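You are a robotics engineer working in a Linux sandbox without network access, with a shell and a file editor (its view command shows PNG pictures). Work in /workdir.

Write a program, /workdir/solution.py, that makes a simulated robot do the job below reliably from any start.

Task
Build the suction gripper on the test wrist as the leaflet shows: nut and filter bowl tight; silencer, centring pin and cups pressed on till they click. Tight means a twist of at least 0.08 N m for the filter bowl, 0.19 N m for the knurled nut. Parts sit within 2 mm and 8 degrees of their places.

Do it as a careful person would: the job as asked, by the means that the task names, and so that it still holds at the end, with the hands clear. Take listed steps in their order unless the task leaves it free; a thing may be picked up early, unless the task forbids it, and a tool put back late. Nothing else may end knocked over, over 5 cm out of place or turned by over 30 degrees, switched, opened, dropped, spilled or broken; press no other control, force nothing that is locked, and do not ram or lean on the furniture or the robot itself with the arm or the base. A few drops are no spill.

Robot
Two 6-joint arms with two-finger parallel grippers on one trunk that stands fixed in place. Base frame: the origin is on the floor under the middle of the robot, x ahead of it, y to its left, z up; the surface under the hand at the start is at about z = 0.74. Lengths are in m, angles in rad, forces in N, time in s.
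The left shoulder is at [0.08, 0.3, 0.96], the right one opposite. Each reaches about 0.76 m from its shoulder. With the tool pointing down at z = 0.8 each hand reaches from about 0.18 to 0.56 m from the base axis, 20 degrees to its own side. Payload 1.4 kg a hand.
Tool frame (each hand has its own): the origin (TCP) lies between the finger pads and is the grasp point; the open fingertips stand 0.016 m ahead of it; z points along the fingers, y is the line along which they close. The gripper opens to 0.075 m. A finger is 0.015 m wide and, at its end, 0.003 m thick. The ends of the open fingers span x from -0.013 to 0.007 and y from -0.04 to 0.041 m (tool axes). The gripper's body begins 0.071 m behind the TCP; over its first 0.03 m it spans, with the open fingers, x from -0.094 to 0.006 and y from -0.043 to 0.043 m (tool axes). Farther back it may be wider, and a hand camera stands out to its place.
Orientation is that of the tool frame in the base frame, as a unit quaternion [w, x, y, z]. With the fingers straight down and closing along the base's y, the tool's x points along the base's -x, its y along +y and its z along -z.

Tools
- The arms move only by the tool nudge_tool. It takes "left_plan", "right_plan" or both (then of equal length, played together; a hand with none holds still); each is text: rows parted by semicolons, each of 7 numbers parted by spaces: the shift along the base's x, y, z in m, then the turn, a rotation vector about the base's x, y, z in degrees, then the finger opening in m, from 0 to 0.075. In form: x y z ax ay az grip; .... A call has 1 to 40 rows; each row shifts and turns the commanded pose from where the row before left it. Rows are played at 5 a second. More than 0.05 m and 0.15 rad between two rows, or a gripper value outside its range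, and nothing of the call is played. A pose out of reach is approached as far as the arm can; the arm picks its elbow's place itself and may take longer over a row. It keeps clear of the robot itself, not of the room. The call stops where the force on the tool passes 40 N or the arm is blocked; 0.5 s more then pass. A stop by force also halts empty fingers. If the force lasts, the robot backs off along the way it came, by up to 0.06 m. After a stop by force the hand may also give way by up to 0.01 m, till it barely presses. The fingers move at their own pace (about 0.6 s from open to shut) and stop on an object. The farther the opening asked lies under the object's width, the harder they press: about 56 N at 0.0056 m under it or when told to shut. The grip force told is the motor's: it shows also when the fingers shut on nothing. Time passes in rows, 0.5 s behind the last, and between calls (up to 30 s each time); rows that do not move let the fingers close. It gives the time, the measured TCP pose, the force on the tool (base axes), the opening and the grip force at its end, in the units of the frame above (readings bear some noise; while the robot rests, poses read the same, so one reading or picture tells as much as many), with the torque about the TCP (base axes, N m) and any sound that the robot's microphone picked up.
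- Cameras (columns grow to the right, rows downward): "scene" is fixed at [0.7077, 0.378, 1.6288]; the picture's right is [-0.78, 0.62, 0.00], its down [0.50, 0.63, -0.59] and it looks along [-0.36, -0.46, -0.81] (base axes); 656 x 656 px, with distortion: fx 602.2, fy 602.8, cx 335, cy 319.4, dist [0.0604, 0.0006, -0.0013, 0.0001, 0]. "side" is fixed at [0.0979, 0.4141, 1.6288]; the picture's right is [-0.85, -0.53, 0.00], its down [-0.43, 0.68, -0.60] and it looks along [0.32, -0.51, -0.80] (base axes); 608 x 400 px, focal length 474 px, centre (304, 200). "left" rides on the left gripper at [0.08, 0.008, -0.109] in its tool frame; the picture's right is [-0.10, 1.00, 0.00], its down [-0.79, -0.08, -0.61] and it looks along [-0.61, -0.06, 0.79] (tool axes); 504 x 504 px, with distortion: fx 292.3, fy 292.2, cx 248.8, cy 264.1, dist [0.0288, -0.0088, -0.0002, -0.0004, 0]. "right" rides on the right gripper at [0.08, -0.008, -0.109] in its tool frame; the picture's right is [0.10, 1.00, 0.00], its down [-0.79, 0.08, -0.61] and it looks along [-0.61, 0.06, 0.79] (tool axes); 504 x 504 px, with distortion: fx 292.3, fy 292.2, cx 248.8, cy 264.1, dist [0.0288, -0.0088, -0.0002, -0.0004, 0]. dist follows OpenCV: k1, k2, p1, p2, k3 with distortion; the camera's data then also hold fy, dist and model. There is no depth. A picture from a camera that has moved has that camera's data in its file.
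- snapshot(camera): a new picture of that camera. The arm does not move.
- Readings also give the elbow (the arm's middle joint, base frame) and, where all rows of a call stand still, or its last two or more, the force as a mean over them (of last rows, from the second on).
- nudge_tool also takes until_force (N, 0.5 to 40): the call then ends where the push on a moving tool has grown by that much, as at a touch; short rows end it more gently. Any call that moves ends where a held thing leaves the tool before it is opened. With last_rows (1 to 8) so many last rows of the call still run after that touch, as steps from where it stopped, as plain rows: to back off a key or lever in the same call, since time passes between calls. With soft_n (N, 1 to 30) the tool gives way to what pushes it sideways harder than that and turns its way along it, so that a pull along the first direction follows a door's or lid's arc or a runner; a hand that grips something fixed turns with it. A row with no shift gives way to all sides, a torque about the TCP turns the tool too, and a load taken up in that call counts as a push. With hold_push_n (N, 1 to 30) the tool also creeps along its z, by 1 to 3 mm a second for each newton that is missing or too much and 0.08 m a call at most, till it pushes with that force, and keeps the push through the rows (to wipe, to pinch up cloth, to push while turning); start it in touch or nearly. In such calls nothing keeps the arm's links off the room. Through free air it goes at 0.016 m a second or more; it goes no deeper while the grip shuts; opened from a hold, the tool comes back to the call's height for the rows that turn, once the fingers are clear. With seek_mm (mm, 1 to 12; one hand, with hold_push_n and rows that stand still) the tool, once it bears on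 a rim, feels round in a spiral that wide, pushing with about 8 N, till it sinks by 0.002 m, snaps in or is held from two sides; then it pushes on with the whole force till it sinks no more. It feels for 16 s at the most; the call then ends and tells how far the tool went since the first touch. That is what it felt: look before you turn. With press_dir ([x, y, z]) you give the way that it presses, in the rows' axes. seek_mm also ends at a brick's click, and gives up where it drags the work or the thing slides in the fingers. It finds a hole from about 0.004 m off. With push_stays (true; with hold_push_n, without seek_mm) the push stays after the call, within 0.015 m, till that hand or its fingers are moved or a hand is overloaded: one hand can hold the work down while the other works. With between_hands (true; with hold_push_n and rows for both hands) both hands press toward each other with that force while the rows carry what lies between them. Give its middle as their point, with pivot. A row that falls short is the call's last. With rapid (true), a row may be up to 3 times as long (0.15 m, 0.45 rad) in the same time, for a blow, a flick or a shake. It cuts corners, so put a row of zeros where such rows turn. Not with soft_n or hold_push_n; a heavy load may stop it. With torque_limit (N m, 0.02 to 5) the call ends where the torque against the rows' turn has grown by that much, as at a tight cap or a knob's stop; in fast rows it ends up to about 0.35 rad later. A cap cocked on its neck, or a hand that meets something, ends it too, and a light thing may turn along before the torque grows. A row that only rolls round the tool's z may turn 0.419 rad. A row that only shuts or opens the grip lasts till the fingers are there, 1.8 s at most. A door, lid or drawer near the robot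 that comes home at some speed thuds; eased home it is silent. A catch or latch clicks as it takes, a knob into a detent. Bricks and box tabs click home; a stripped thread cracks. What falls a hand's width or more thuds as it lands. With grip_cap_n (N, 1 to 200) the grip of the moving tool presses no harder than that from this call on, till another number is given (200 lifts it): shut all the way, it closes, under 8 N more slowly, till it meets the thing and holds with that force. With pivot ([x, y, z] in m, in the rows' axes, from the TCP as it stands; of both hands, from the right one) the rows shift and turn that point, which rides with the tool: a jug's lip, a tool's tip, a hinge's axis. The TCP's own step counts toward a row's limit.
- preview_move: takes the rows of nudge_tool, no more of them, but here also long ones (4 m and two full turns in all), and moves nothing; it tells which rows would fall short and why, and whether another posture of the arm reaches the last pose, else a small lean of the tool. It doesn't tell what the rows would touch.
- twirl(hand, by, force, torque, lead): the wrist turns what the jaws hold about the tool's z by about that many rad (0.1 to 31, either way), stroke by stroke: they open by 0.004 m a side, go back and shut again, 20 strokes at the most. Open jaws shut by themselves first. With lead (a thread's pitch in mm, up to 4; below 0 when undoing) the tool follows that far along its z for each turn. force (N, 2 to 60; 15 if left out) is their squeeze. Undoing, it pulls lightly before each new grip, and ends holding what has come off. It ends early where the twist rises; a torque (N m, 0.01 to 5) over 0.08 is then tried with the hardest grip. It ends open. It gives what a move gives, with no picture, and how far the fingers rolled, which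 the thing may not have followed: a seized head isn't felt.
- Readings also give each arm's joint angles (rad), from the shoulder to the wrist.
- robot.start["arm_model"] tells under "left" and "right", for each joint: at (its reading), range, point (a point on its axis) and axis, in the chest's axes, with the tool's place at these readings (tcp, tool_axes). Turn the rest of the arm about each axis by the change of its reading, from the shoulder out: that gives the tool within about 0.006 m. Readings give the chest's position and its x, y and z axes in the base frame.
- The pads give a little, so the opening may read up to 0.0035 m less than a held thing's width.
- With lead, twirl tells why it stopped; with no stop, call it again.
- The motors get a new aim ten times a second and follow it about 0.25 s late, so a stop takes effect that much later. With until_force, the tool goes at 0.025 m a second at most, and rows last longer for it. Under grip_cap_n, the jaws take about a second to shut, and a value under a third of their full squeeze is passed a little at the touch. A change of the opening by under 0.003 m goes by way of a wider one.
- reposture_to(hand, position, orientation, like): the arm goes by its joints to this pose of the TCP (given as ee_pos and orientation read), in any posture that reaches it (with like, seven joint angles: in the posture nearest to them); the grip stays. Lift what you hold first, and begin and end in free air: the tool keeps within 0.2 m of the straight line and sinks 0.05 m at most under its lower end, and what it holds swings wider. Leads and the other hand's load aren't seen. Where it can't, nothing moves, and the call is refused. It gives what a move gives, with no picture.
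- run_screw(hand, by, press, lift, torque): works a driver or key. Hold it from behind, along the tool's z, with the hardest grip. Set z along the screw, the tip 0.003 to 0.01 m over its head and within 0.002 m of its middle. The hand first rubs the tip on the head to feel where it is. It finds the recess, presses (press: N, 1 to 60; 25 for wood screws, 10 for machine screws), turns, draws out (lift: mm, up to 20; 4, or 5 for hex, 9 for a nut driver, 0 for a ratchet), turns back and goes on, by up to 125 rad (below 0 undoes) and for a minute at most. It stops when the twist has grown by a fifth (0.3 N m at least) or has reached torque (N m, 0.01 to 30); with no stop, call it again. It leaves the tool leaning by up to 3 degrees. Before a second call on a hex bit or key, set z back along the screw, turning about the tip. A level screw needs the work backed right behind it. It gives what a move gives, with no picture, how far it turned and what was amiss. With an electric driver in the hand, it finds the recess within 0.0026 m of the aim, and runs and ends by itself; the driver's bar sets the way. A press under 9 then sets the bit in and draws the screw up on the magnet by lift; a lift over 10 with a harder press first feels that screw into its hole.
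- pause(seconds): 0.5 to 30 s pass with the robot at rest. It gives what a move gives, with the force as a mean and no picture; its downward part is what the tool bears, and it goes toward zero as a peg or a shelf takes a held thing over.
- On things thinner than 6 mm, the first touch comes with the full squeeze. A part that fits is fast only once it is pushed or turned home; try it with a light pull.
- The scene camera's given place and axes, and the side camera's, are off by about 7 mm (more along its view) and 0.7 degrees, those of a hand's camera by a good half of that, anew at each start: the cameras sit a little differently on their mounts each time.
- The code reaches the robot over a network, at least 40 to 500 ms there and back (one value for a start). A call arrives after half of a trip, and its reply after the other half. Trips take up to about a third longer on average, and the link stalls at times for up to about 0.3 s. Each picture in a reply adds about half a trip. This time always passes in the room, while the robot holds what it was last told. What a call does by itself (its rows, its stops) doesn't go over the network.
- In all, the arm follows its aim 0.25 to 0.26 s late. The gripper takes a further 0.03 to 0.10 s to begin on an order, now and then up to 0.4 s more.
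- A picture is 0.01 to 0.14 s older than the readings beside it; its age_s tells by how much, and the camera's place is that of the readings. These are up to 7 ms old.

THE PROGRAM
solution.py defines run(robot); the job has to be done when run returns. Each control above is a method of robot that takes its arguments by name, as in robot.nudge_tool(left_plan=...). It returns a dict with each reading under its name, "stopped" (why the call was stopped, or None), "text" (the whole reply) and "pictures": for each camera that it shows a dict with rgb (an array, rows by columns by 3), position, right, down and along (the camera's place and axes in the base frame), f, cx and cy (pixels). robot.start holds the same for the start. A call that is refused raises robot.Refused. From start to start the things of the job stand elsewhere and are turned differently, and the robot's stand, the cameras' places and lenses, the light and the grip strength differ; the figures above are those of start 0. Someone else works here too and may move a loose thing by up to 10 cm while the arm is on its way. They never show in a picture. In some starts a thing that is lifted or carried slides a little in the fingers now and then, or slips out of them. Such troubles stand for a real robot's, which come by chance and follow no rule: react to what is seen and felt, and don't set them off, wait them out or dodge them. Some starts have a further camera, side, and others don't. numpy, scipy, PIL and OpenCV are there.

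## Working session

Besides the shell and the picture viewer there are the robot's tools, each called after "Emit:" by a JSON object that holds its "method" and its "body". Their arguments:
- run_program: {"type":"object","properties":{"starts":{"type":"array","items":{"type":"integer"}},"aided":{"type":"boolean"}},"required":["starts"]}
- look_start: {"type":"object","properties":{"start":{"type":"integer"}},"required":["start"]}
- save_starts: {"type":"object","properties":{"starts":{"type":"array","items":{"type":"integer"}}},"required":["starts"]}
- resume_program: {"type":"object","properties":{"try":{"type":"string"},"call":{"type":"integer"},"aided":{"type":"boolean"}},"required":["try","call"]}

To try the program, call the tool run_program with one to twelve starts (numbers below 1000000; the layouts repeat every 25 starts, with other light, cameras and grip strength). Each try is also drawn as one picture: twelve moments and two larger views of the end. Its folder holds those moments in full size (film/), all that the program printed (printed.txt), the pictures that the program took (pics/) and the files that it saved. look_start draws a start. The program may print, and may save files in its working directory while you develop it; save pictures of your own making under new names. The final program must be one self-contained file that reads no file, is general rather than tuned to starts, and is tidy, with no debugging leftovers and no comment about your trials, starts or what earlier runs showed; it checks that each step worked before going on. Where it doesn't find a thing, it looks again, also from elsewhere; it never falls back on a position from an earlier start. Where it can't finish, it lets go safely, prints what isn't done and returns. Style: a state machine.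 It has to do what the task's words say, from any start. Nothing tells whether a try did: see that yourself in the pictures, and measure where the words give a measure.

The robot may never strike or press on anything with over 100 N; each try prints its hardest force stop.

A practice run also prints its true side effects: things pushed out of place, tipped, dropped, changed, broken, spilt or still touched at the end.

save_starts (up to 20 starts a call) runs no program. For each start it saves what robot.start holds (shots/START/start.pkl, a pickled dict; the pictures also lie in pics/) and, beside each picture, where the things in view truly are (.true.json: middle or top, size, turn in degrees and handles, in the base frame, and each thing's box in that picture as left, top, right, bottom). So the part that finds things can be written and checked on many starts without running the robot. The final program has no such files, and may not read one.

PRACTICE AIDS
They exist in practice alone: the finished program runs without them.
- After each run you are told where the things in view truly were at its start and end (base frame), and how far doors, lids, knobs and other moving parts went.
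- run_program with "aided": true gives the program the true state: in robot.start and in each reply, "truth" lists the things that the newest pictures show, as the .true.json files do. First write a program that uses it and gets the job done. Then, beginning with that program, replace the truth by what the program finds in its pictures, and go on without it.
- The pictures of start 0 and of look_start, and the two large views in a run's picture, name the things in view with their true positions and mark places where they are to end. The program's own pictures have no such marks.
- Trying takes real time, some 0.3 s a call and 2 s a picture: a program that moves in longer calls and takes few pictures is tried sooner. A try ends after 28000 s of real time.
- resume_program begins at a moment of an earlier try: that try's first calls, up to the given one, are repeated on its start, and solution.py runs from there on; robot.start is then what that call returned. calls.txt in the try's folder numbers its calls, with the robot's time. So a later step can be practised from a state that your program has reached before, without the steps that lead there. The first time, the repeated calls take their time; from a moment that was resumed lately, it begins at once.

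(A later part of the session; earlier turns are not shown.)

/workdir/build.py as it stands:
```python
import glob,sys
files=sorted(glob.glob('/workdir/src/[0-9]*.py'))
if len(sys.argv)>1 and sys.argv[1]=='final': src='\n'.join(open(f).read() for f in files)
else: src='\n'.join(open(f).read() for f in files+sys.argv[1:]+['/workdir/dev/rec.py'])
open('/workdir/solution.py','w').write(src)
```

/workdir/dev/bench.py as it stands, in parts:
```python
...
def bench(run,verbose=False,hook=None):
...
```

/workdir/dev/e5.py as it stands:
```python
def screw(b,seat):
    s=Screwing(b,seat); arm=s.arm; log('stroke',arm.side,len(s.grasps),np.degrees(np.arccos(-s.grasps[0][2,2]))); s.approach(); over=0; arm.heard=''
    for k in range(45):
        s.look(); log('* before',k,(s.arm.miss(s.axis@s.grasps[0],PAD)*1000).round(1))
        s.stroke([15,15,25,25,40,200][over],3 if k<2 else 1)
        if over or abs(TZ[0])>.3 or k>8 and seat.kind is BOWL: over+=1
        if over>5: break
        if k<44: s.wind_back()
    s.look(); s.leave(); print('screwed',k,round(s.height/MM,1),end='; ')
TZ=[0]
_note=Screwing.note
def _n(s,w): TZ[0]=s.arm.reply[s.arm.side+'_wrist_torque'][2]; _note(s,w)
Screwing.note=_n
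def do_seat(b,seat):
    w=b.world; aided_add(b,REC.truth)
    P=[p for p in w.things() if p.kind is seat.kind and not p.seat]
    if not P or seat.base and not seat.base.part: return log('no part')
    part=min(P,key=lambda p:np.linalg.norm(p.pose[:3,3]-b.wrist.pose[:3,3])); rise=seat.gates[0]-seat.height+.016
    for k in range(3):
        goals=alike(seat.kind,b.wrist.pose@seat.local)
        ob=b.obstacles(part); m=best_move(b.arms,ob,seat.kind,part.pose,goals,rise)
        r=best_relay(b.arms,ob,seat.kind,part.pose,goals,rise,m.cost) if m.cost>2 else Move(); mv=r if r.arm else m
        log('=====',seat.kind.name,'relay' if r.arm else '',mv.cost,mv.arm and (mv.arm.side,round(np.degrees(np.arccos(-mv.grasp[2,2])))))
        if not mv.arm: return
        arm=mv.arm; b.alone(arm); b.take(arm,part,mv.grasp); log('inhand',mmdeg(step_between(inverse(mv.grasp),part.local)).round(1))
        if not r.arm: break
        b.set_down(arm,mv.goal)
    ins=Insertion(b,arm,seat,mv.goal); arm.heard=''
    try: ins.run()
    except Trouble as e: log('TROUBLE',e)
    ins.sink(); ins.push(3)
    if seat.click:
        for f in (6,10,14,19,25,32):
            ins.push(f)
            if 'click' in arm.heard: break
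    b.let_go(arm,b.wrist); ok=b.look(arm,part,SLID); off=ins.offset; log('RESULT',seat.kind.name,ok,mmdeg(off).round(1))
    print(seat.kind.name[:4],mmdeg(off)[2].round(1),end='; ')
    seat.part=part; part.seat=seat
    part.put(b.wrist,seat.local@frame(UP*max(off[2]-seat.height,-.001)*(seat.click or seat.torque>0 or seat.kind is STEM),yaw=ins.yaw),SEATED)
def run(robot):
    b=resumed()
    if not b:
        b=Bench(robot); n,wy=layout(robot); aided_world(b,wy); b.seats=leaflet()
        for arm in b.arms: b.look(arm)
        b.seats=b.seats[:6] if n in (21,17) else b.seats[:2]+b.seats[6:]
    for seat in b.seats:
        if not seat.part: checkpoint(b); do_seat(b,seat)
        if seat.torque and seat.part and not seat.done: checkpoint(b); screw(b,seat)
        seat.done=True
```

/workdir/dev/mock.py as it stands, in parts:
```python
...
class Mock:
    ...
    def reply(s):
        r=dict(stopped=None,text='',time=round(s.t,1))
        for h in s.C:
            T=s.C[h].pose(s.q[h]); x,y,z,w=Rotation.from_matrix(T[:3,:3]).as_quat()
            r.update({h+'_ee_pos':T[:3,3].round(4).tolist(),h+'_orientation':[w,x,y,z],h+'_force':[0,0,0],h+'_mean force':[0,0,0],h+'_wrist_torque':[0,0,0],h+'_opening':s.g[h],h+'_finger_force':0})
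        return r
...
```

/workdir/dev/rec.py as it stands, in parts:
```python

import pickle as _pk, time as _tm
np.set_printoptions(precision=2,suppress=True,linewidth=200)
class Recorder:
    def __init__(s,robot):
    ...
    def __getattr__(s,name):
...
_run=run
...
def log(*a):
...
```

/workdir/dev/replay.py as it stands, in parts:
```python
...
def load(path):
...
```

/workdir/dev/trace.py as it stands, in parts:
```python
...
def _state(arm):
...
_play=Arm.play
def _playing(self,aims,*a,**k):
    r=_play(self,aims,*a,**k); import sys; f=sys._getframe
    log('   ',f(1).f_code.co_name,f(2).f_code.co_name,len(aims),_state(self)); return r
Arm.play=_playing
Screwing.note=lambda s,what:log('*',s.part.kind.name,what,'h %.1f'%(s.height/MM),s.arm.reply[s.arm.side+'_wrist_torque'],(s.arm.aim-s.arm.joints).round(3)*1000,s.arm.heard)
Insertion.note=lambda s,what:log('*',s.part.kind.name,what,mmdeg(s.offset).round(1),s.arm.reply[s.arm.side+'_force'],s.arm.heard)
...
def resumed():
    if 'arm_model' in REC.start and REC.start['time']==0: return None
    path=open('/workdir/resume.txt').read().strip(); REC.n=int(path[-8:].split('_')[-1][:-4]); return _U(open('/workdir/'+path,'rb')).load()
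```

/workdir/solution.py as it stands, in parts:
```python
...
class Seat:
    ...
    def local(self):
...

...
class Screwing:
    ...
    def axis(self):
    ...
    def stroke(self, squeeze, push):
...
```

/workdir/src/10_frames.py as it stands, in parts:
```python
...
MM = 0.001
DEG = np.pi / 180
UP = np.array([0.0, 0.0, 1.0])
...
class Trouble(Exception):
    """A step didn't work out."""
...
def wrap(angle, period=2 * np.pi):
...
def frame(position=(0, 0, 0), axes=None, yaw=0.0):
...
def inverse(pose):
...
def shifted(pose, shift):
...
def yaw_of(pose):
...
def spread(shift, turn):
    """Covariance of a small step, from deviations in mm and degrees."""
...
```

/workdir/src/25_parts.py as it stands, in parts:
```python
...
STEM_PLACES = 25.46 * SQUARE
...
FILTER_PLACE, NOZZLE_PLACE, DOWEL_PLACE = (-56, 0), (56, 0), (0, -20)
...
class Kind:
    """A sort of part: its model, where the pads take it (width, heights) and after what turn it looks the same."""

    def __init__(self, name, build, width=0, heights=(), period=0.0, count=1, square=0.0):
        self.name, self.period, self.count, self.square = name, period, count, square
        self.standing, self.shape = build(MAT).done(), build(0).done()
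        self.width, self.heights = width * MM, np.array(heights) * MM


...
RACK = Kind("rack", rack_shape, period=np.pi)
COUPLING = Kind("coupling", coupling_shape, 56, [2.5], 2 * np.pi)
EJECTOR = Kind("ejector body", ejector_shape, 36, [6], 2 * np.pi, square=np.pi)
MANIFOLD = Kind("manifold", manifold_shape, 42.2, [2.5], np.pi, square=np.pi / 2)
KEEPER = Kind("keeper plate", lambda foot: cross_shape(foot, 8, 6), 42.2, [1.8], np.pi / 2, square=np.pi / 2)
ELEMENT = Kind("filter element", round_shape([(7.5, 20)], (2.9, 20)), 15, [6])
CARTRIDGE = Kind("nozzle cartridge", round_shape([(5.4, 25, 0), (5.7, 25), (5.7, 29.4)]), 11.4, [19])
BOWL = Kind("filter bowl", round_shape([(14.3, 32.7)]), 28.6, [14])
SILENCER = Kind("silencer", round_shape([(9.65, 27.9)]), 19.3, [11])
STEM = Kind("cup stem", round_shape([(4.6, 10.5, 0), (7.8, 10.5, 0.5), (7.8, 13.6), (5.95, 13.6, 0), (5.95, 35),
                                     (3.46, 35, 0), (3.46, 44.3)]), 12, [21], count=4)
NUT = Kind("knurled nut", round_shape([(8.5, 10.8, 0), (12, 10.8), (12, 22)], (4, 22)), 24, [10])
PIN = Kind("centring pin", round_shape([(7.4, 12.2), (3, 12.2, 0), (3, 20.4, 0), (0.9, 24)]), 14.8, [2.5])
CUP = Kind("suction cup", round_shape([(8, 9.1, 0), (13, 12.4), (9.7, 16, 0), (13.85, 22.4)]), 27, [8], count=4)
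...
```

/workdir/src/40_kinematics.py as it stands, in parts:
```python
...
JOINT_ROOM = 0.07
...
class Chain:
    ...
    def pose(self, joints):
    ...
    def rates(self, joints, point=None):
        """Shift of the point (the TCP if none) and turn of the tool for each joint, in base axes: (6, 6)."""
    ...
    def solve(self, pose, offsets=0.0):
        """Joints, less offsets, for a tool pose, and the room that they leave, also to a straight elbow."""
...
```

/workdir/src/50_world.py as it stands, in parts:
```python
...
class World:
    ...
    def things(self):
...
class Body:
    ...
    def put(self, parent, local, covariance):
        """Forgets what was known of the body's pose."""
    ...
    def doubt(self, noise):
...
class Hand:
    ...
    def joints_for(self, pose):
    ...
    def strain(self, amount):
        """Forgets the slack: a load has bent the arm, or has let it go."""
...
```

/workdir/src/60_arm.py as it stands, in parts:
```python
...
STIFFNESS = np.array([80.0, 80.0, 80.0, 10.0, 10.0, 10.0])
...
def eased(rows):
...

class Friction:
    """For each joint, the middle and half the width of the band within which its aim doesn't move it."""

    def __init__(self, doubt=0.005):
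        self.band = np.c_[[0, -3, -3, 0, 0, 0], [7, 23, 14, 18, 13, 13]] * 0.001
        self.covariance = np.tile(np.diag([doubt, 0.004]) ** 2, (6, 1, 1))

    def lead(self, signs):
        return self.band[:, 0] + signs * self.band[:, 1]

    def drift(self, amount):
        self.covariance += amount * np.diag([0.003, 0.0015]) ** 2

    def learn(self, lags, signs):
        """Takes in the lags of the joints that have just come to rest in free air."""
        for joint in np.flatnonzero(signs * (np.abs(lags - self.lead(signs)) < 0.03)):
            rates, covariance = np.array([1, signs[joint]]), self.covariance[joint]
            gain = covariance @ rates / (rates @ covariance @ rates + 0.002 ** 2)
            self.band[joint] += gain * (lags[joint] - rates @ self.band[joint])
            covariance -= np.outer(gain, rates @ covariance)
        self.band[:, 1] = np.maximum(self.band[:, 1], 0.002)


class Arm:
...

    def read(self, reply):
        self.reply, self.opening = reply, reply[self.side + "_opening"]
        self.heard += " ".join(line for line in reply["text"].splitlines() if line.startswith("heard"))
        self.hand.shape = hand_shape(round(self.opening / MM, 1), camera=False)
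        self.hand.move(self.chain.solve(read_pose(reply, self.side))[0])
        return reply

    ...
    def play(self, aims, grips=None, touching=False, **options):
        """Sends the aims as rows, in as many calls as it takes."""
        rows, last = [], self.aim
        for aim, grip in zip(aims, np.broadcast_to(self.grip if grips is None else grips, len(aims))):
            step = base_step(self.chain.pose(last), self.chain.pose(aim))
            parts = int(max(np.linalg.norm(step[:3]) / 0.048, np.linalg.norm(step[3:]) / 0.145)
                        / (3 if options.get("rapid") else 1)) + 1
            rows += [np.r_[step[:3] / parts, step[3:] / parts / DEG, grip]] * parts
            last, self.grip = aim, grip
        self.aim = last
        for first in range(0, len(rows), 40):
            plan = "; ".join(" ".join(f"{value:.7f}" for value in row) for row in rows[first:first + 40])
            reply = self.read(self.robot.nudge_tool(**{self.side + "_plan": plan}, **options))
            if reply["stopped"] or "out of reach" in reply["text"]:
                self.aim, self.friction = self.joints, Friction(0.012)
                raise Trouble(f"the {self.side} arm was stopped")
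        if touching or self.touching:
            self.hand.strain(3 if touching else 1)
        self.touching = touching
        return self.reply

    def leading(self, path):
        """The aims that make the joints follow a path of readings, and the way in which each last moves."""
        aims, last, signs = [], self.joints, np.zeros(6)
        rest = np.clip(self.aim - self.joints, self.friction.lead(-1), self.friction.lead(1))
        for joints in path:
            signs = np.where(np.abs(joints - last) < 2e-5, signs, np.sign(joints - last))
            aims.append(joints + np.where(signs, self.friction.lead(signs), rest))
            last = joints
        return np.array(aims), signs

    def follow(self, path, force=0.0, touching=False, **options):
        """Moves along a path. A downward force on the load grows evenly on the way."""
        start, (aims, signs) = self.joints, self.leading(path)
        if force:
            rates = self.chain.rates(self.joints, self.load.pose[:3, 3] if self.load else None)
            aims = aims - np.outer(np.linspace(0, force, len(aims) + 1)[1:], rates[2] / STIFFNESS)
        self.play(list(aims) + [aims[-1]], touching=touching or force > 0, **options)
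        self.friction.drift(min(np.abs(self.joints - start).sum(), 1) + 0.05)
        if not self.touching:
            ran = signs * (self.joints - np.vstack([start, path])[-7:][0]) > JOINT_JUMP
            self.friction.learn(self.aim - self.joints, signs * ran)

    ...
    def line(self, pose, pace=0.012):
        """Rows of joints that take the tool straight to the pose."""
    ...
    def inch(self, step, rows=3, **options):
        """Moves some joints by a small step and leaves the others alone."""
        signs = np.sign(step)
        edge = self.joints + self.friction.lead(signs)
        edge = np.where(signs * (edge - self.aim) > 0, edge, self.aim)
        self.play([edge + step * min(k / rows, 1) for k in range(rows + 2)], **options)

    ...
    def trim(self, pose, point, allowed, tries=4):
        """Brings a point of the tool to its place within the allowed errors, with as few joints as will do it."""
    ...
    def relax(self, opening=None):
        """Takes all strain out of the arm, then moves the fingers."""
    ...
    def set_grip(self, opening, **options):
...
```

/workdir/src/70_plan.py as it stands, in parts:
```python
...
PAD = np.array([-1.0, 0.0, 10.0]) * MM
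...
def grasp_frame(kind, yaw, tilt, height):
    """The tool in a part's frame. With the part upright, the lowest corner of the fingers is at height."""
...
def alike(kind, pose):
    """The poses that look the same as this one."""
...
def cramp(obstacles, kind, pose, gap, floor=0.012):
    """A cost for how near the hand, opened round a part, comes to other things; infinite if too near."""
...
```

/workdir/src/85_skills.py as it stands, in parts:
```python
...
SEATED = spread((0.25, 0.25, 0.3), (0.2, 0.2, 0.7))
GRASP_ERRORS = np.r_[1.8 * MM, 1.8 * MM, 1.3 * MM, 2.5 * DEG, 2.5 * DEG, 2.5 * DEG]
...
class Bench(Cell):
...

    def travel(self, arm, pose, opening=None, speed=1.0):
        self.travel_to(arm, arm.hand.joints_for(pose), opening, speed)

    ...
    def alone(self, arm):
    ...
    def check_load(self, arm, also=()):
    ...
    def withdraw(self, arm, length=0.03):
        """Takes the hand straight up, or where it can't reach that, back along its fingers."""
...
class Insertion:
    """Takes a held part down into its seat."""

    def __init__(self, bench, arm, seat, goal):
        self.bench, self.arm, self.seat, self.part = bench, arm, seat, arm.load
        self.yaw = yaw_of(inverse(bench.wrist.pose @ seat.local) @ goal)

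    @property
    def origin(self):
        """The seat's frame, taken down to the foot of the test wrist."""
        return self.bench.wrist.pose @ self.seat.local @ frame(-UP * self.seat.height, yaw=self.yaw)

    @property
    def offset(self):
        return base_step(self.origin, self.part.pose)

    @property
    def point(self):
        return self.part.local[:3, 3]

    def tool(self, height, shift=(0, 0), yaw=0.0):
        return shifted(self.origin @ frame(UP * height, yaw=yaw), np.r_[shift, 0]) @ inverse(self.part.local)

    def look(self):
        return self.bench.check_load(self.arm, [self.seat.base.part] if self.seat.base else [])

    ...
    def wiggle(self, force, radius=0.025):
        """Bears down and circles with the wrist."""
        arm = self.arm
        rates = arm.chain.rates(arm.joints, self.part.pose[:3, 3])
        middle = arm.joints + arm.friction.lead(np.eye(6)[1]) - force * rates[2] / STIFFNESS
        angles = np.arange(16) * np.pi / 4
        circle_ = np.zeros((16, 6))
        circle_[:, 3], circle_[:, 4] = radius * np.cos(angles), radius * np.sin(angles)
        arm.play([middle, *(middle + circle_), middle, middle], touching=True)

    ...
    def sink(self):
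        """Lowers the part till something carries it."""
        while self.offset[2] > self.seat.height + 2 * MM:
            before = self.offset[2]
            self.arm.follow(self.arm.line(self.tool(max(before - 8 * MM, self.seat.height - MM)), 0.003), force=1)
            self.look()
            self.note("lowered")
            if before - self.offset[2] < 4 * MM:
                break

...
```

```bash
cd /workdir && export OMP_NUM_THREADS=1 OPENBLAS_NUM_THREADS=1
cat > src/75_seats.py <<'E'
# ---------------------------------------------------------------- the leaflet

STUD_TOP = 145


class Seat:
    """A part's place in the gripper, on the part of a base seat or on the test wrist.

    Heights are in mm over the foot of the test wrist: the final one, the one at which the part comes to rest before it
    is screwed or pressed home, and the gates, where its underside meets a pin or a hole's rim on the way down.
    """

    def __init__(self, kind, height, gates, base=None, at=(0, 0), loose=None, lead=0.0, torque=0.0):
        self.kind, self.base, self.lead, self.torque = kind, base, lead * MM, torque
        self.height, self.loose, self.gates = height * MM, (loose or height) * MM, np.array(gates) * MM
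        self.local = frame(np.r_[np.array(at) * MM, self.height - (base.height if base else 0)])
        self.clicks = bool(loose) and not torque
        self.part, self.done = None, False


def leaflet():
    """The seats in the order in which they are filled."""
    coupling = Seat(COUPLING, 55, [STUD_TOP, 62.7])
    ejector = Seat(EJECTOR, 67, [STUD_TOP, 74], coupling)
    element = Seat(ELEMENT, 94.5, [110.8], ejector, FILTER_PLACE)
    cartridge = Seat(CARTRIDGE, 75.3, [89], ejector, NOZZLE_PLACE)
    bowl = Seat(BOWL, 89, [114.5], ejector, FILTER_PLACE, loose=94, lead=1.5, torque=0.08)
    silencer = Seat(SILENCER, 91, [105], cartridge, loose=92)
    manifold = Seat(MANIFOLD, 89, [STUD_TOP, 96], ejector)
    stems = [Seat(STEM, 91, [101], manifold, place) for place in STEM_PLACES]
    keeper = Seat(KEEPER, 104.4, [STUD_TOP, 126], manifold)
    nut = Seat(NUT, 112, [STUD_TOP], loose=120, lead=1.25, torque=0.19)
    cups = [Seat(CUP, 125.5, [135.5], stem, loose=126) for stem in stems]
    pin = Seat(PIN, 135, [STUD_TOP], loose=136)
    return [coupling, ejector, element, cartridge, bowl, silencer, manifold, *stems, keeper, nut, pin, *cups]
E
cat > src/87_screw.py <<'E'
# ---------------------------------------------------------------- screwing

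TURN_GAP = 6 * MM
TURN_STEP = 10 * DEG


class Screwing:
    """Turns a part that sits on its thread, stroke by stroke. The hand goes round the part's own axis."""

    def __init__(self, bench, seat):
        self.bench, self.seat, self.part = bench, seat, seat.part
        self.opening = self.part.kind.width + 2 * TURN_GAP
        self.arm, self.grasp, self.sweep = self.longest_stroke(bench.arms)

    @property
    def left(self):
        """The thread's length that is still to go."""
        return self.part.local[2, 3] - self.seat.local[2, 3]

    @property
    def angle(self):
        """How far the hand stands clockwise from the start of its stroke."""
        return wrap(-yaw_of(self.arm.hand.pose @ inverse(self.grasp)) - self.sweep / 2) + self.sweep / 2

    def tool(self, angle):
        return frame(self.part.pose[:3, 3], yaw=-angle) @ self.grasp

    def longest_stroke(self, arms):
        """The arm and the first grasp with which the hand gets the farthest round the part, and that angle."""
        kind, obstacles, best = self.part.kind, self.bench.obstacles(self.part), (0,)
        top, yaws = frame(self.part.pose[:3, 3]), np.arange(17, -18, -1) * TURN_STEP
        bottom = shifted(top, -UP * self.left)
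        for arm, tilt in itertools.product(arms, np.arange(0, 46, 5) * DEG):
            grasps = np.array([grasp_frame(kind, yaw, tilt, kind.heights[0]) for yaw in yaws])
            free = np.minimum(arm.hand.solve(top @ grasps)[1], arm.hand.solve(bottom @ grasps)[1]) > JOINT_ROOM + 0.03
            if free.sum() - 5 * tilt <= best[0]:
                continue
            free[free] = [cramp(obstacles, kind, pose, TURN_GAP) < 1.2 for pose in bottom @ grasps[free]]
            for run in np.split(np.arange(len(yaws)), np.flatnonzero(np.diff(free)) + 1):
                if free[run[0]] and len(run) > 3 and len(run) - 5 * tilt > best[0]:
                    best = (len(run) - 5 * tilt, arm, grasps[run[0]], (len(run) - 1) * TURN_STEP)
        if not best[0]:
            raise Trouble(f"no hand has room to turn the {kind.name}")
        return best[1:]

    def arc(self, angle, pace):
        """Rows of joints that take the hand round to the angle, by about pace a row."""
        hand, start = self.arm.hand, self.angle
        shares = eased(int(abs(angle - start) / pace) + 2)
        poses = np.array([self.tool(start + share * (angle - start)) for share in shares])
        joints = hand.solve(poses)[0]
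        first, last = self.arm.joints - hand.solve(self.tool(start))[0], hand.joints_for(poses[-1]) - joints[-1]
        return list(joints + np.outer((1 - shares) ** 3, first) + np.outer(shares, last))

    def approach(self):
        arm = self.arm
        self.bench.alone(arm)
        self.bench.travel(arm, shifted(self.tool(self.sweep / 2), UP * 0.03), self.opening)
        self.bench.look(arm, self.part)
        arm.follow(arm.line(self.tool(self.sweep / 2), 0.006))

    def take_hold(self, angle, squeeze=200):
        arm = self.arm
        arm.follow(self.arc(angle, 9 * DEG))
        self.bench.look(arm, self.part)
        arm.trim(self.tool(angle), PAD, 1.5 * GRASP_ERRORS, 2)
        arm.relax()
        arm.set_grip(0.0, grip_cap_n=squeeze)

    def release(self):
        self.arm.relax()
        self.arm.set_grip(self.opening, grip_cap_n=200)
        self.bench.unsettle()

    def turn(self, angle, pace, force=1.0, **options):
        """Turns on to the angle; False if the twist ended that early."""
        start = self.angle
        try:
            self.arm.follow(self.arc(angle, pace), force=force, **options)
        except Stopped:
            return False
        finally:
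            advance = (self.angle - start) / (2 * np.pi) * self.seat.lead
            self.part.local = shifted(self.part.local, -UP * np.clip(advance, 0, max(self.left, 0)))
            self.part.doubt(spread((0, 0, 0.25 * advance / MM), 0))
            self.note("turned")
        return True

    def leave(self):
        self.arm.follow(self.arc(self.sweep / 2, 9 * DEG))
        self.bench.withdraw(self.arm)

    def note(self, what):
        pass
E
python - <<'E'
import sys; sys.path.insert(0,'dev'); from ed import sub
sub('src/25_parts.py','''    """A sort of part: its model, where the pads take it (width, heights) and after what turn it looks the same."""

    def __init__(self, name, build, width=0, heights=(), period=0.0, count=1, square=0.0):
        self.name, self.period, self.count, self.square = name, period, count, square''','''    """A sort of part: its model, where the pads take it (width, heights) and after what turn it looks the same."""

    def __init__(self, name, build, width=0, heights=(), period=0.0, count=1, square=0.0, weight=0.0):
        self.name, self.period, self.count, self.square, self.weight = name, period, count, square, weight''')
sub('src/25_parts.py','56, [2.5], 2 * np.pi)','56, [2.5], 2 * np.pi, weight=1.0)')
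sub('src/25_parts.py','36, [6], 2 * np.pi, square=np.pi)','36, [6], 2 * np.pi, square=np.pi, weight=3.3)')
sub('src/25_parts.py','42.2, [2.5], np.pi, square=np.pi / 2)','42.2, [4], np.pi, square=np.pi / 2, weight=1.0)')
sub('src/25_parts.py','42.2, [1.8], np.pi / 2, square=np.pi / 2)','42.2, [1.8], np.pi / 2, square=np.pi / 2, weight=1.0)')
sub('src/60_arm.py','''class Friction:
    """For each joint, the middle and half the width of the band within which its aim doesn't move it."""

    def __init__(self, doubt=0.005):
        self.band = np.c_[[0, -3, -3, 0, 0, 0], [7, 23, 14, 18, 13, 13]] * 0.001
        self.covariance = np.tile(np.diag([doubt, 0.004]) ** 2, (6, 1, 1))
''','''class Stopped(Trouble):
    """The robot ended a move early."""


class Friction:
    """For each joint, the middle and half the width of the band within which its aim doesn't move it."""

    def __init__(self):
        self.band = np.c_[[0, -3, -3, 0, 0, 0], [7, 23, 14, 18, 13, 13]] * 0.001
        self.covariance = np.tile(np.diag([0.005, 0.004]) ** 2, (6, 1, 1))
''')
sub('src/60_arm.py','''                self.aim, self.friction = self.joints, Friction(0.012)
                raise Trouble(f"the {self.side} arm was stopped")
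''','''                self.aim = self.joints
                self.friction.drift(4)
                self.hand.strain(3)
                raise Stopped(reply["stopped"] or f"the {self.side} arm fell short")
''')
sub('src/60_arm.py','''        aims, last, signs = [], self.joints, np.zeros(6)
        rest = np.clip(self.aim - self.joints, self.friction.lead(-1), self.friction.lead(1))
        for joints in path:
            signs = np.where(np.abs(joints - last) < 2e-5, signs, np.sign(joints - last))
            aims.append(joints + np.where(signs, self.friction.lead(signs), rest))
''','''        aims, last, signs = [], self.joints, np.zeros(6)
        rest = np.clip(self.lag, self.friction.lead(-1), self.friction.lead(1))
        for joints in path:
            signs = np.where(np.abs(joints - last) < 2e-5, signs, np.sign(joints - last))
            aims.append(joints + self.sag(joints) + np.where(signs, self.friction.lead(signs), rest))
''')
sub('src/60_arm.py','''    def read(self, reply):''','''    @property
    def lag(self):
        return self.aim - self.joints - self.sag(self.joints)

    def sag(self, joints):
        """How far the aim must lie off the joints to bear the load."""
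        return self.chain.rates(joints)[2] / STIFFNESS * self.load.kind.weight if self.load else 0.0

    def read(self, reply):''')
sub('src/60_arm.py','self.friction.learn(self.aim - self.joints, signs * ran)','self.friction.learn(self.lag, signs * ran)')
sub('src/60_arm.py','edge = self.joints + self.friction.lead(signs)','edge = self.joints + self.sag(self.joints) + self.friction.lead(signs)')
sub('src/85_skills.py','''    def travel(self, arm, pose, opening=None, speed=1.0):
''','''    def place_of(self, seat):
        """The body that carries the seat, and the seat's pose."""
        carrier = seat.base.part if seat.base else self.wrist
        return carrier, carrier.pose @ seat.local

    def unsettle(self):
        """The plates on the stud may have turned within their play."""
        for body in self.world.things():
            if body.seat and body.kind.period:
                body.doubt(spread((0.1, 0.1, 0), (0, 0, 0.7)))

    def travel(self, arm, pose, opening=None, speed=1.0):
        if arm.hand.solve(pose)[1] < 0.02:
            raise Trouble("a place is out of reach")
''')
sub('src/85_skills.py','yaw_of(inverse(bench.wrist.pose @ seat.local) @ goal)','yaw_of(inverse(bench.place_of(seat)[1]) @ goal)')
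sub('src/85_skills.py','''        return self.bench.wrist.pose @ self.seat.local @ frame(-UP * self.seat.height, yaw=self.yaw)''',
'''        place = self.bench.place_of(self.seat)[1]
        return frame(place[:3, 3] - UP * self.seat.height, yaw=yaw_of(place) + self.yaw)''')
sub('src/85_skills.py','''        return self.bench.check_load(self.arm, [self''','''        if self.arm.touching:
            self.bench.unsettle()
        return self.bench.check_load(self.arm, [self''')
sub('src/85_skills.py','while self.offset[2] > self.seat.height + 2 * MM:','while self.offset[2] > self.seat.loose + 2 * MM:')
sub('src/85_skills.py','max(before - 8 * MM, self.seat.height - MM)','max(before - 10 * MM, self.seat.loose - MM)')
sub('src/85_skills.py','middle = arm.joints + arm.friction.lead(np.eye(6)[1])','middle = arm.joints + arm.sag(arm.joints) + arm.friction.lead(np.eye(6)[1])')
sub('dev/trace.py',"'h %.1f'%(s.height/MM)","'left %.1f angle %d'%(s.left/MM,s.angle/DEG)")
sub('dev/trace.py',"""    r=_play(self,aims,*a,**k); import sys; f=sys._getframe
    log('   ',f(1).f_code.co_name,f(2).f_code.co_name,len(aims),_state(self)); return r""","""    import sys; f=sys._getframe
    try: return _play(self,aims,*a,**k)
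    finally: log('   ',f(1).f_code.co_name,f(2).f_code.co_name,len(aims),_state(self))""")
sub('dev/e5.py',open('dev/e5.py').read().split('def do_seat')[0],'''def screw(b,seat):
    s=Screwing(b,seat); arm=s.arm; log('stroke',arm.side,s.sweep/DEG,np.degrees(np.arccos(-s.grasp[2,2]))); s.approach(); arm.heard=''
    for k in range(30):
        s.take_hold(0)
        ok=s.turn(s.sweep,7*DEG,3 if k<1 else 1,torque_limit=.25)
        s.release()
        if not ok and s.left<1.5*MM: break
    for sq in (30,200,200):
        s.take_hold(s.sweep/2-.3,sq)
        for k in range(4): s.turn(s.angle+(.06,.06,.1,.2)[k],.02)
        s.release()
    b.look(arm,s.part); s.leave(); print('screwed',k,round(s.left/MM,1),end='; ')
''')
sub('dev/e5.py','goals=alike(seat.kind,b.wrist.pose@seat.local)','goals=alike(seat.kind,b.place_of(seat)[1])')
sub('dev/e5.py','''    if seat.click:
        for f in (6,10,14,19,25,32):''','''    if seat.clicks:
        for f in (6,9,12,16,20,25,32):''')
sub('dev/e5.py',"part.put(b.wrist,seat.local@frame(UP*max(off[2]-seat.height,-.001)*(seat.click or seat.torque>0 or seat.kind is STEM),yaw=ins.yaw),SEATED)",
 "part.put(b.place_of(seat)[0],seat.local@frame(UP*((off[2]-seat.height)*seat.clicks+(seat.loose-seat.height)*(seat.torque>0)),yaw=ins.yaw),SEATED)")
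sub('dev/e5.py','''    if not b:
''','''    if b and not hasattr(b.seats[0],'loose'):
        old=b.seats; new=leaflet(); new=new[:6] if len(old)==6 else new[:2]+new[6:]; b.seats=new
        for o,n in zip(old,new):
            n.done=o.done
            if o.part:
                n.part=o.part; o.part.seat=n; c,pl=b.place_of(n); o.part.put(c,n.local@frame(UP*(n.loose-n.height),yaw=yaw_of(inverse(pl)@o.part.pose)),SEATED)
    if not b:
''')
sub('dev/trace.py',"path=open('/workdir/resume.txt').read().strip();","path=[l.split()[1] for l in open('/workdir/resume.txt') if abs(float(l.split()[0])-REC.start['time'])<3][0];")
E
grep checkpoint runs/016_start21/log.txt | tail -1;  grep checkpoint runs/016_start16/log.txt | tail -1
printf "307.6 runs/016_start21/cp_155.pkl\n557.4 runs/016_start16/cp_313.pkl\n" > resume.txt
python build.py dev/aid.py dev/trace.py dev/e5.py && timeout 100 python dev/mock.py 21; grep -E "stroke |TROUBLE" /tmp/mock/log.txt | head -4
```

```text
    if seat.torque and seat.part and not seat.done: checkpoint(b); screw(b,seat)
    if seat.torque and seat.part and not seat.done: checkpoint(b); screw(b,seat)
coup 38.5; ejec 52.0; filt 79.2; nozz 61.1; filt 82.2; screwed 3 0.0; sile -157.5; calls 476 sim 989.2 cpu 18
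132 155.6 stroke right 220.0 5.000000000000356
```

Emit:
{"method": "resume_program", "body": {"try": "016_start21", "call": 155, "aided": true}}

```text
start 21: the program ran to its end; ended at 301 s after 0 calls; force stops 0; side effects: none; picture: runs/017_start21/film.png
truly, at the start (base frame, m): coupling middle [0.35, -0.099, 0.749], turned -78.0 degrees; ejector body middle [0.292, -0.194, 0.762], turned -175.0 degrees; nozzle cartridge middle [0.468, -0.31, 0.755], turned -53.0 degrees; filter element middle [0.54, -0.089, 0.75], turned -61.0 degrees; manifold middle [0.34, 0.089, 0.746], turned -45.0 degrees; keeper plate middle [0.541, -0.014, 0.744], turned 85.0 degrees; cup stem middle [0.37, -0.46, 0.762], turned -21.0 degrees; cup stem middle [0.269, -0.439, 0.762], turned -7.0 degrees; cup stem middle [0.594, -0.497, 0.762], turned 144.0 degrees; cup stem middle [0.258, -0.255, 0.762], turned -94.0 degrees; silencer middle [0.463, -0.47, 0.754], turned -6.0 degrees; filter bowl middle [0.61, -0.433, 0.757], turned -87.0 degrees; knurled nut middle [0.604, -0.133, 0.751], turned 109.0 degrees; centring pin middle [0.373, -0.363, 0.752], turned 77.0 degrees; suction cup middle [0.439, -0.11, 0.751], turned 70.0 degrees; suction cup middle [0.386, -0.272, 0.751], turned 33.0 degrees
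truly, at the end (base frame, m): coupling middle [0.493, -0.203, 0.805], turned -89.0 degrees; ejector body middle [0.493, -0.203, 0.829], turned -89.0 degrees; nozzle cartridge middle [0.493, -0.259, 0.83], turned -78.0 degrees; manifold middle [0.34, 0.089, 0.746], turned -45.0 degrees; keeper plate middle [0.541, -0.014, 0.744], turned 85.0 degrees; cup stem middle [0.37, -0.46, 0.762], turned -21.0 degrees; cup stem middle [0.269, -0.439, 0.762], turned -7.0 degrees; cup stem middle [0.594, -0.497, 0.762], turned 144.0 degrees; cup stem middle [0.258, -0.255, 0.762], turned -94.0 degrees; silencer middle [0.463, -0.47, 0.754], turned -6.0 degrees; filter bowl middle [0.492, -0.147, 0.85], turned -59.0 degrees; knurled nut middle [0.604, -0.133, 0.751], turned 109.0 degrees; centring pin middle [0.373, -0.363, 0.752], turned 77.0 degrees; suction cup middle [0.439, -0.11, 0.751], turned 70.0 degrees; suction cup middle [0.386, -0.272, 0.751], turned 33.0 degrees; suction cup middle [0.607, -0.328, 0.751], turned -4.0 degrees
CRASH -4]); return _U(open('/workdir/'+path,'rb')).load()
         ~~~~~~~~~~~~~~~~~~~~~~~~~~~~~~~~~~~~~~~~~~~~~~~~~~~~~~~~~~~~~~~~~~~~~~~~~~~~~~~~~~~~~~~~~~~~~~~~~~~^^^
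IndexError: list index out of range

calls 0 sim 300.9 cpu 0
```

```bash
cd /workdir; R=$(ls -d runs/* | tail -1); echo $R; grep -E "\*|=====|RESULT|TROUBLE|stroke (l|r)|look (bowl|sil)|stopped" $R/log.txt | cut -c1-190 | sed 's/filter bowl//;s/wris.* true//' 
```

```text
runs/017_start21
```

```bash
cd /workdir && python - <<'E'
import sys; sys.path.insert(0,'dev'); from ed import sub
sub('dev/trace.py',"path=[l.split()[1] for l in open('/workdir/resume.txt') if abs(float(l.split()[0])-REC.start['time'])<3][0];","path=min(open('/workdir/resume.txt'),key=lambda l:abs(float(l.split()[0])-REC.start['time'])).split()[1];")
E
python build.py dev/aid.py dev/trace.py dev/e5.py
```

```text
(no output)
```

Emit:
{"method": "resume_program", "body": {"try": "016_start21", "call": 155, "aided": true}}

```text
start 21: the program ran to its end; ended at 627 s after 141 calls; force stops 0; side effects: none; picture: runs/018_start21/film.png
truly, at the start (base frame, m): coupling middle [0.35, -0.099, 0.749], turned -78.0 degrees; ejector body middle [0.292, -0.194, 0.762], turned -175.0 degrees; nozzle cartridge middle [0.468, -0.31, 0.755], turned -53.0 degrees; filter element middle [0.54, -0.089, 0.75], turned -61.0 degrees; manifold middle [0.34, 0.089, 0.746], turned -45.0 degrees; keeper plate middle [0.541, -0.014, 0.744], turned 85.0 degrees; cup stem middle [0.37, -0.46, 0.762], turned -21.0 degrees; cup stem middle [0.269, -0.439, 0.762], turned -7.0 degrees; cup stem middle [0.594, -0.497, 0.762], turned 144.0 degrees; cup stem middle [0.258, -0.255, 0.762], turned -94.0 degrees; silencer middle [0.463, -0.47, 0.754], turned -6.0 degrees; filter bowl middle [0.61, -0.433, 0.757], turned -87.0 degrees; knurled nut middle [0.604, -0.133, 0.751], turned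 109.0 degrees; centring pin middle [0.373, -0.363, 0.752], turned 77.0 degrees; suction cup middle [0.439, -0.11, 0.751], turned 70.0 degrees; suction cup middle [0.386, -0.272, 0.751], turned 33.0 degrees
truly, at the end (base frame, m): coupling middle [0.493, -0.203, 0.805], turned -91.0 degrees; ejector body middle [0.493, -0.203, 0.829], turned -91.0 degrees; nozzle cartridge middle [0.492, -0.259, 0.83], turned -80.0 degrees; filter element middle [0.292, 0.005, 0.75], turned -94.0 degrees; manifold middle [0.34, 0.089, 0.746], turned -45.0 degrees; keeper plate middle [0.541, -0.014, 0.744], turned 85.0 degrees; cup stem middle [0.37, -0.46, 0.762], turned -21.0 degrees; cup stem middle [0.269, -0.439, 0.762], turned -7.0 degrees; cup stem middle [0.594, -0.497, 0.762], turned 144.0 degrees; cup stem middle [0.258, -0.255, 0.762], turned -94.0 degrees; silencer middle [0.492, -0.259, 0.843], turned 7.0 degrees; filter bowl middle [0.494, -0.147, 0.846], turned -62.0 degrees; knurled nut middle [0.604, -0.133, 0.751], turned 109.0 degrees; centring pin middle [0.373, -0.363, 0.752], turned 77.0 degrees; suction cup middle [0.439, -0.11, 0.751], turned 70.0 degrees; suction cup middle [0.386, -0.272, 0.751], turned 33.0 degrees
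screwed 3 0.3; sile 89.4; calls 296 sim 626.4 cpu 24
```

```bash
cd /workdir; R=$(ls -d runs/* | tail -1); echo $R; grep -E "\*|=====|RESULT|TROUBLE|stroke (l|r)|look (bowl|sil)|stopped" $R/log.txt | cut -c1-230 | sed 's/filter bowl//;s/wris.* true//' 
```

```text
runs/018_start21
155 300.9 stroke right 220.0 5.000000000000356
157 304.1   look bowl:+0.56/157/0  [0.492, -0.147, 0.85] [0.834, 0.867] yaw -59.0 tilt 0 err [-0.1 -0.2 -1.2]
160 313.4   look bowl:+0.45/158/0  [0.492, -0.147, 0.85] [0.834, 0.867] yaw -59.0 tilt 0 err [-0.1 -0.1 -1.1]
166 332.2 *  turned left 4.1 angle 219 [-0.27, -0.05, 0.09] [  1. -18.  30.   8.  12. -13.] 
171 345.4   look bowl:+0.43/157/1  [0.495, -0.147, 0.849] [0.833, 0.866] yaw 80.0 tilt 0 err [ 0.  -0.1 -1. ]
176 363.1 *  turned left 3.2 angle 219 [0.03, 0.04, 0.05] [  2. -28.  35. -10.  13. -14.] 
181 376.3   look bowl:+0.39/157/0  [0.495, -0.147, 0.848] [0.832, 0.865] yaw -142.0 tilt 0 err [-0.3 -0.1 -0.8]
187 395.1 *  turned left 2.5 angle 219 [-0.07, -0.05, 0.06] [ -1. -32.  28. -10.  17. -14.] 
192 408.6   look bowl:+0.52/154/0  [0.496, -0.147, 0.847] [0.831, 0.864] yaw -1.0 tilt 0 err [-0.5 -0.2 -0.6]
197 425.7 *  turned left 1.6 angle 219 [0.03, -0.06, 0.07] [  1. -41.  41. -19.  16. -10.] 
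202 438.8   look bowl:+0.37/157/0  [0.496, -0.147, 0.846] [0.83, 0.863] yaw 140.0 tilt 0 err [-0.4 -0.2 -0.5]
208 458.2 *  turned left 0.8 angle 216 [0.02, 0.0, 0.61] [  4. -36.  25.  11.  15. -60.] 
213 471.1   look bowl:+0.48/156/0  [0.496, -0.147, 0.846] [0.829, 0.862] yaw -64.0 tilt 0 err [-0.4 -0.2 -1.3]
217 478.9     follow turn 34 lag [0, 0, 0, 0, 0, 0] F [1.1, 0.7, 1.6] T [0.02, -0.14, 0.06] op 28.0/51 stopped in row 4 (right hand): the torque grew by the amount asked; the commanded pose is now the measured one 
217 478.9 *  turned left 0.8 angle 2 [0.02, -0.14, 0.06] [0. 0. 0. 0. 0. 0.] 
221 486.5   look bowl:+0.51/121/2  [0.496, -0.147, 0.846] [0.829, 0.862] yaw -63.0 tilt 0 err [-0.8 -0.2 -1.6]
226 496.9 *  turned left 0.5 angle 95 [0.08, -0.05, 0.19] [ 14.  40. -21.  16.  -7. -36.] 
227 499.5 *  turned left 0.5 angle 98 [-0.02, -0.02, 0.17] [ 18.  44. -28.  24.  -4. -25.] 
228 502.6     follow turn 8 lag [0, 0, 0, 0, 0, 0] F [2.2, 0.0, 0.0] T [0.03, 0.0, -0.05] op 0.0/0 stopped in row 8 (right hand): the held thing left the tool; the commanded pose is now the measured one 
228 502.6 *  turned left 0.5 angle 104 [0.03, 0.0, -0.05] [0. 0. 0. 0. 0. 0.] 
229 506.1 *  turned left 0.4 angle 117 [0.04, -0.04, 0.04] [  9.  -9.  10.  58. -23.  -7.] 
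233 511.0   look bowl:-0.53/124/33  [0.49, -0.147, 0.846] [0.829, 0.862] yaw -58.0 tilt 0 err [ 5.2 -0.2 -1.7]
238 521.3 *  turned left 0.4 angle 97 [0.06, 0.01, 0.17] [  9.  23.  -7. -14. -13. -18.] 
239 523.4 *  turned left 0.4 angle 98 [-0.04, 0.19, 0.48] [ 11. -15.   1.   2. -14. -62.] 
240 525.9 *  turned left 0.4 angle 101 [0.08, -0.11, 0.75] [ 13.  17.   4. -18. -14. -84.] 
241 529.1 *  turned left 0.4 angle 108 [0.02, 0.11, 0.86] [ 15. -24.  15.  -4.  -8. -93.] 
245 534.0   look bowl:+0.57/121/0  [0.495, -0.147, 0.846] [0.829, 0.862] yaw -63.0 tilt 0 err [-0.1 -0.3 -1.8]
249 541.9 *  turned left 0.3 angle 95 [0.09, 0.0, 0.39] [  8.  25. -15. -14. -11. -48.] 
250 544.0 *  turned left 0.3 angle 96 [0.12, 0.08, 0.57] [  9. -23. -45. -13. -13. -69.] 
251 546.4 *  turned left 0.3 angle 98 [0.03, -0.02, 0.8] [ 13.  25. -13. -13. -12. -94.] 
252 549.7 *  turned left 0.3 angle 106 [0.05, 0.05, 0.77] [ 14. -23.  12.  -6.  -6. -87.] 
255 552.9   look bowl:+0.37/156/0  [0.495, -0.147, 0.846] [0.829, 0.862] yaw -63.0 tilt 0 err [-0.3 -0.3 -1.8]
257 557.9 ===== silencer  0.6678198779589988 ('right', 15)
259 564.0   look sile:+0.71/115/0  2/2 true [0.463, -0.47, 0.754] [0.74, 0.768] yaw -6.0 tilt 0 err [-0.3 -0.2 -1.4]
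261 566.6   look sile:+0.61/115/0  2/2 true [0.463, -0.47, 0.754] [0.74, 0.768] yaw -6.0 tilt 0 err [-0.3 -0.1 -1.4]
264 571.5   look sile:+0.62/115/0  2/2 true [0.463, -0.47, 0.754] [0.74, 0.768] yaw -6.0 tilt 0 err [-0.4 -0.1 -1.4]
268 577.5   look sile:+0.73/67/1  2/2 true [0.471, -0.473, 0.795] [0.781, 0.809] yaw -6.0 tilt 2 err [ 2.  -1.  -1.9]
270 581.7   look sile:+0.67/68/0  [0.489, -0.262, 0.872] [0.857, 0.886] yaw 12.0 tilt 1 err [ 1.4 -0.2 -3.2]
272 584.8   look sile:+0.57/68/0  [0.489, -0.259, 0.863] [0.848, 0.877] yaw 13.0 tilt 1 err [ 2.3 -0.4 -3.1]
272 584.8 * silencer lined up [  0.7  -0.2 107.5   0.2   0.   -0.1] [0.4, -1.8, 2.0] 
274 588.4   look sile:+0.71/68/0  [0.489, -0.259, 0.853] [0.839, 0.867] yaw 13.0 tilt 0 err [ 1.8 -0.1 -3.1]
274 588.4 * silencer sunk [ 0.1  0.2 97.5 -0.   0.6  0.1] [1.1, 0.2, 1.9] 
276 591.7   look sile:+0.68/68/0  [0.489, -0.259, 0.845] [0.831, 0.859] yaw 12.0 tilt 1 err [ 2.2 -0.  -2.6]
276 591.7 * silencer lowered [ 1.3  0.2 89.9 -0.1 -0.3  0.4] [6.9, 0.2, -0.4] 
278 595.0   look sile:+0.65/41/0  [0.49, -0.259, 0.843] [0.829, 0.857] yaw 12.0 tilt 2 err [ 1.3 -0.2 -2.5]
278 595.0 * silencer pushed 3 [ 1.6 -0.  88.  -0.1 -0.6 -0.2] [2.1, 0.6, 5.7] heard: snap
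280 598.5   look sile:+0.68/41/0  [0.49, -0.259, 0.843] [0.829, 0.857] yaw 12.0 tilt 1 err [ 1.6 -0.2 -2.6]
280 598.5 * silencer pushed 6 [ 1.7 -0.  88.   0.1 -0.5 -0.1] [-2.8, -0.2, 5.9] heard: snap
282 601.9   look sile:+0.65/41/0  [0.49, -0.259, 0.843] [0.829, 0.857] yaw 12.0 tilt 1 err [ 1.8 -0.2 -2.8]
282 601.9 * silencer pushed 9 [ 1.8 -0.  87.8  0.2 -0.2  0.1] [-2.0, -0.6, 9.8] heard: snap
284 605.3   look sile:+0.64/39/0  [0.49, -0.259, 0.843] [0.829, 0.857] yaw 12.0 tilt 1 err [ 1.7 -0.3 -2.8]
284 605.3 * silencer pushed 12 [ 1.9 -0.1 87.7  0.3 -0.5  0.1] [3.1, -0.6, 10.1] heard: snap
286 608.5   look sile:+0.71/39/0  [0.49, -0.259, 0.843] [0.828, 0.857] yaw 12.0 tilt 1 err [ 2.  -0.4 -3.3]
286 608.5 * silencer pushed 16 [ 2.2 -0.2 87.3  0.3 -0.2  0. ] [2.3, -1.1, 20.4] heard: snap
288 612.0   look sile:+0.65/39/0  [0.49, -0.259, 0.843] [0.828, 0.857] yaw 11.0 tilt 2 err [ 2.2 -0.5 -3.4]
288 612.0 * silencer pushed 20 [ 2.6 -0.4 87.2  0.3 -0.9  0.1] [3.4, -1.3, 19.8] heard: snap
290 615.5   look sile:+0.72/41/0  [0.491, -0.26, 0.842] [0.828, 0.857] yaw 10.0 tilt 1 err [ 0.9  0.3 -2.6]
290 615.5 * silencer pushed 25 [ 2.  -0.3 87.   1.3  1.3 -0.2] [-2.1, -2.4, 24.7] heard: snap
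292 618.9 * silencer pushed 32 [-4.1 -0.4 77.2  0.4  0.1 -0.2] [1.3, -2.8, 28.5] heard: snap
296 626.4   look sile:+0.66/90/1  [0.492, -0.259, 0.843] [0.829, 0.857] yaw 7.0 tilt 0 err [-0.6 -0.2 -1.2]
296 626.4 RESULT silencer True [ 0.  -0.3 89.4 -0.4 -0.7 -2.3]
```

```bash
cd /workdir && export OMP_NUM_THREADS=1 OPENBLAS_NUM_THREADS=1
cat > /tmp/a.py <<'E'
import sys; sys.path.insert(0,'dev'); from replay import load
for run in ('runs/016_start21','runs/018_start21'):
    L=load(run); last=None
    for i,(n,k,r) in enumerate(L):
        if 'truth' in r and n in('snapshot','start'):
            e=[(t['centre'],t['tilt']) for t in r['truth'] if t['name']=='filter element']
            if e and e!=last: print(run,i,e); last=e
        if 'heard' in r.get('text',''): print(i,[l for l in r['text'].split('\n') if 'heard' in l])
E
python /tmp/a.py | tail -22; ls runs/018_start21/film
```

```text
runs/016_start21 0 [([0.54, -0.089, 0.75], 0)]
runs/016_start21 75 [([0.542, -0.089, 0.778], 0)]
runs/016_start21 77 [([0.495, -0.148, 0.885], 2)]
runs/016_start21 79 [([0.493, -0.149, 0.863], 3)]
runs/016_start21 85 [([0.492, -0.146, 0.859], 3)]
runs/016_start21 87 [([0.49, -0.147, 0.847], 4)]
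runs/016_start21 89 [([0.49, -0.147, 0.846], 4)]
runs/016_start21 91 [([0.491, -0.147, 0.845], 4)]
runs/016_start21 95 [([0.491, -0.147, 0.845], 0)]
runs/016_start21 105 [([0.49, -0.147, 0.845], 0)]
runs/016_start21 115 [([0.492, -0.147, 0.845], 0)]
runs/016_start21 119 [([0.492, -0.148, 0.847], 1)]
runs/016_start21 123 [([0.492, -0.147, 0.845], 0)]
runs/016_start21 149 [([0.491, -0.147, 0.845], 1)]
runs/016_start21 151 [([0.491, -0.147, 0.845], 0)]
runs/016_start21 155 [([0.492, -0.147, 0.845], 0)]
runs/016_start21 177 [([0.493, -0.147, 0.845], 0)]
runs/016_start21 193 [([0.494, -0.147, 0.845], 0)]
runs/016_start21 201 [([0.496, -0.148, 0.845], 0)]
runs/018_start21 0 [([0.292, 0.005, 0.75], 0)]
122 ['heard: snap']
00_301s.png
01_317s.png
02_334s.png
03_382s.png
04_408s.png
05_438s.png
06_461s.png
07_487s.png
08_515s.png
09_572s.png
10_602s.png
11_627s.png
```

View /workdir/runs/018_start21/film.png

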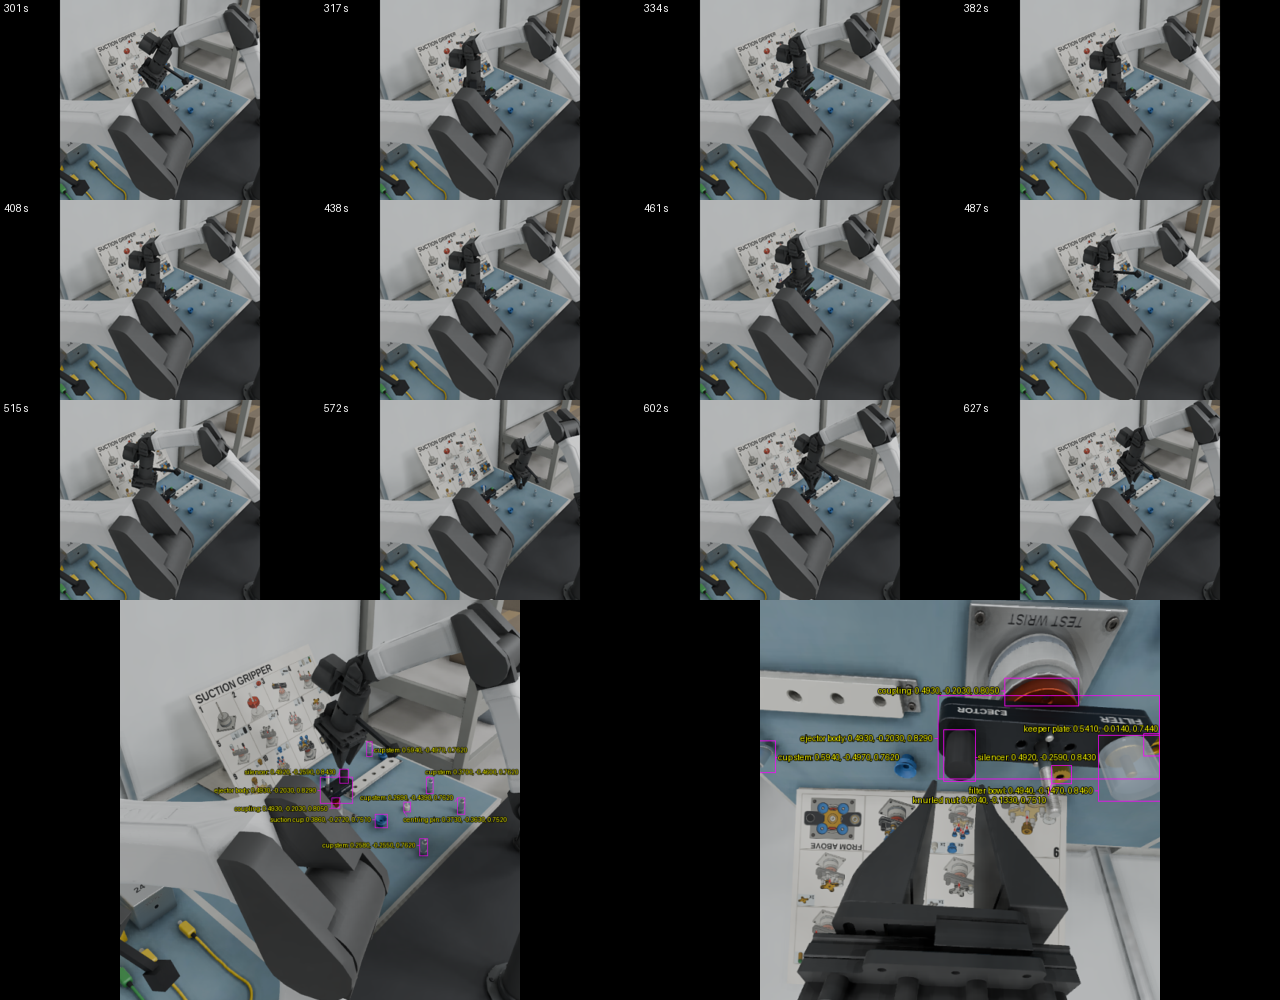

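```bash
cd /workdir && python - <<'E'
import sys; sys.path.insert(0,'dev'); from ed import sub
sub('dev/e5.py',"if 'click' in arm.heard: break","if arm.heard: break")
sub('dev/e5.py',"for sq in (30,200,200):","for sq in (200,200):")
sub('dev/e5.py',"for f in (6,9,12,16,20,25,32):","for f in (5,8,12,16,20,25):")
sub('src/75_seats.py',"Seat(SILENCER, 91, [105], cartridge, loose=92)","Seat(SILENCER, 89, [105], cartridge, loose=91)")
E
python build.py dev/aid.py dev/trace.py dev/e5.py
```

```text
(no output)
```

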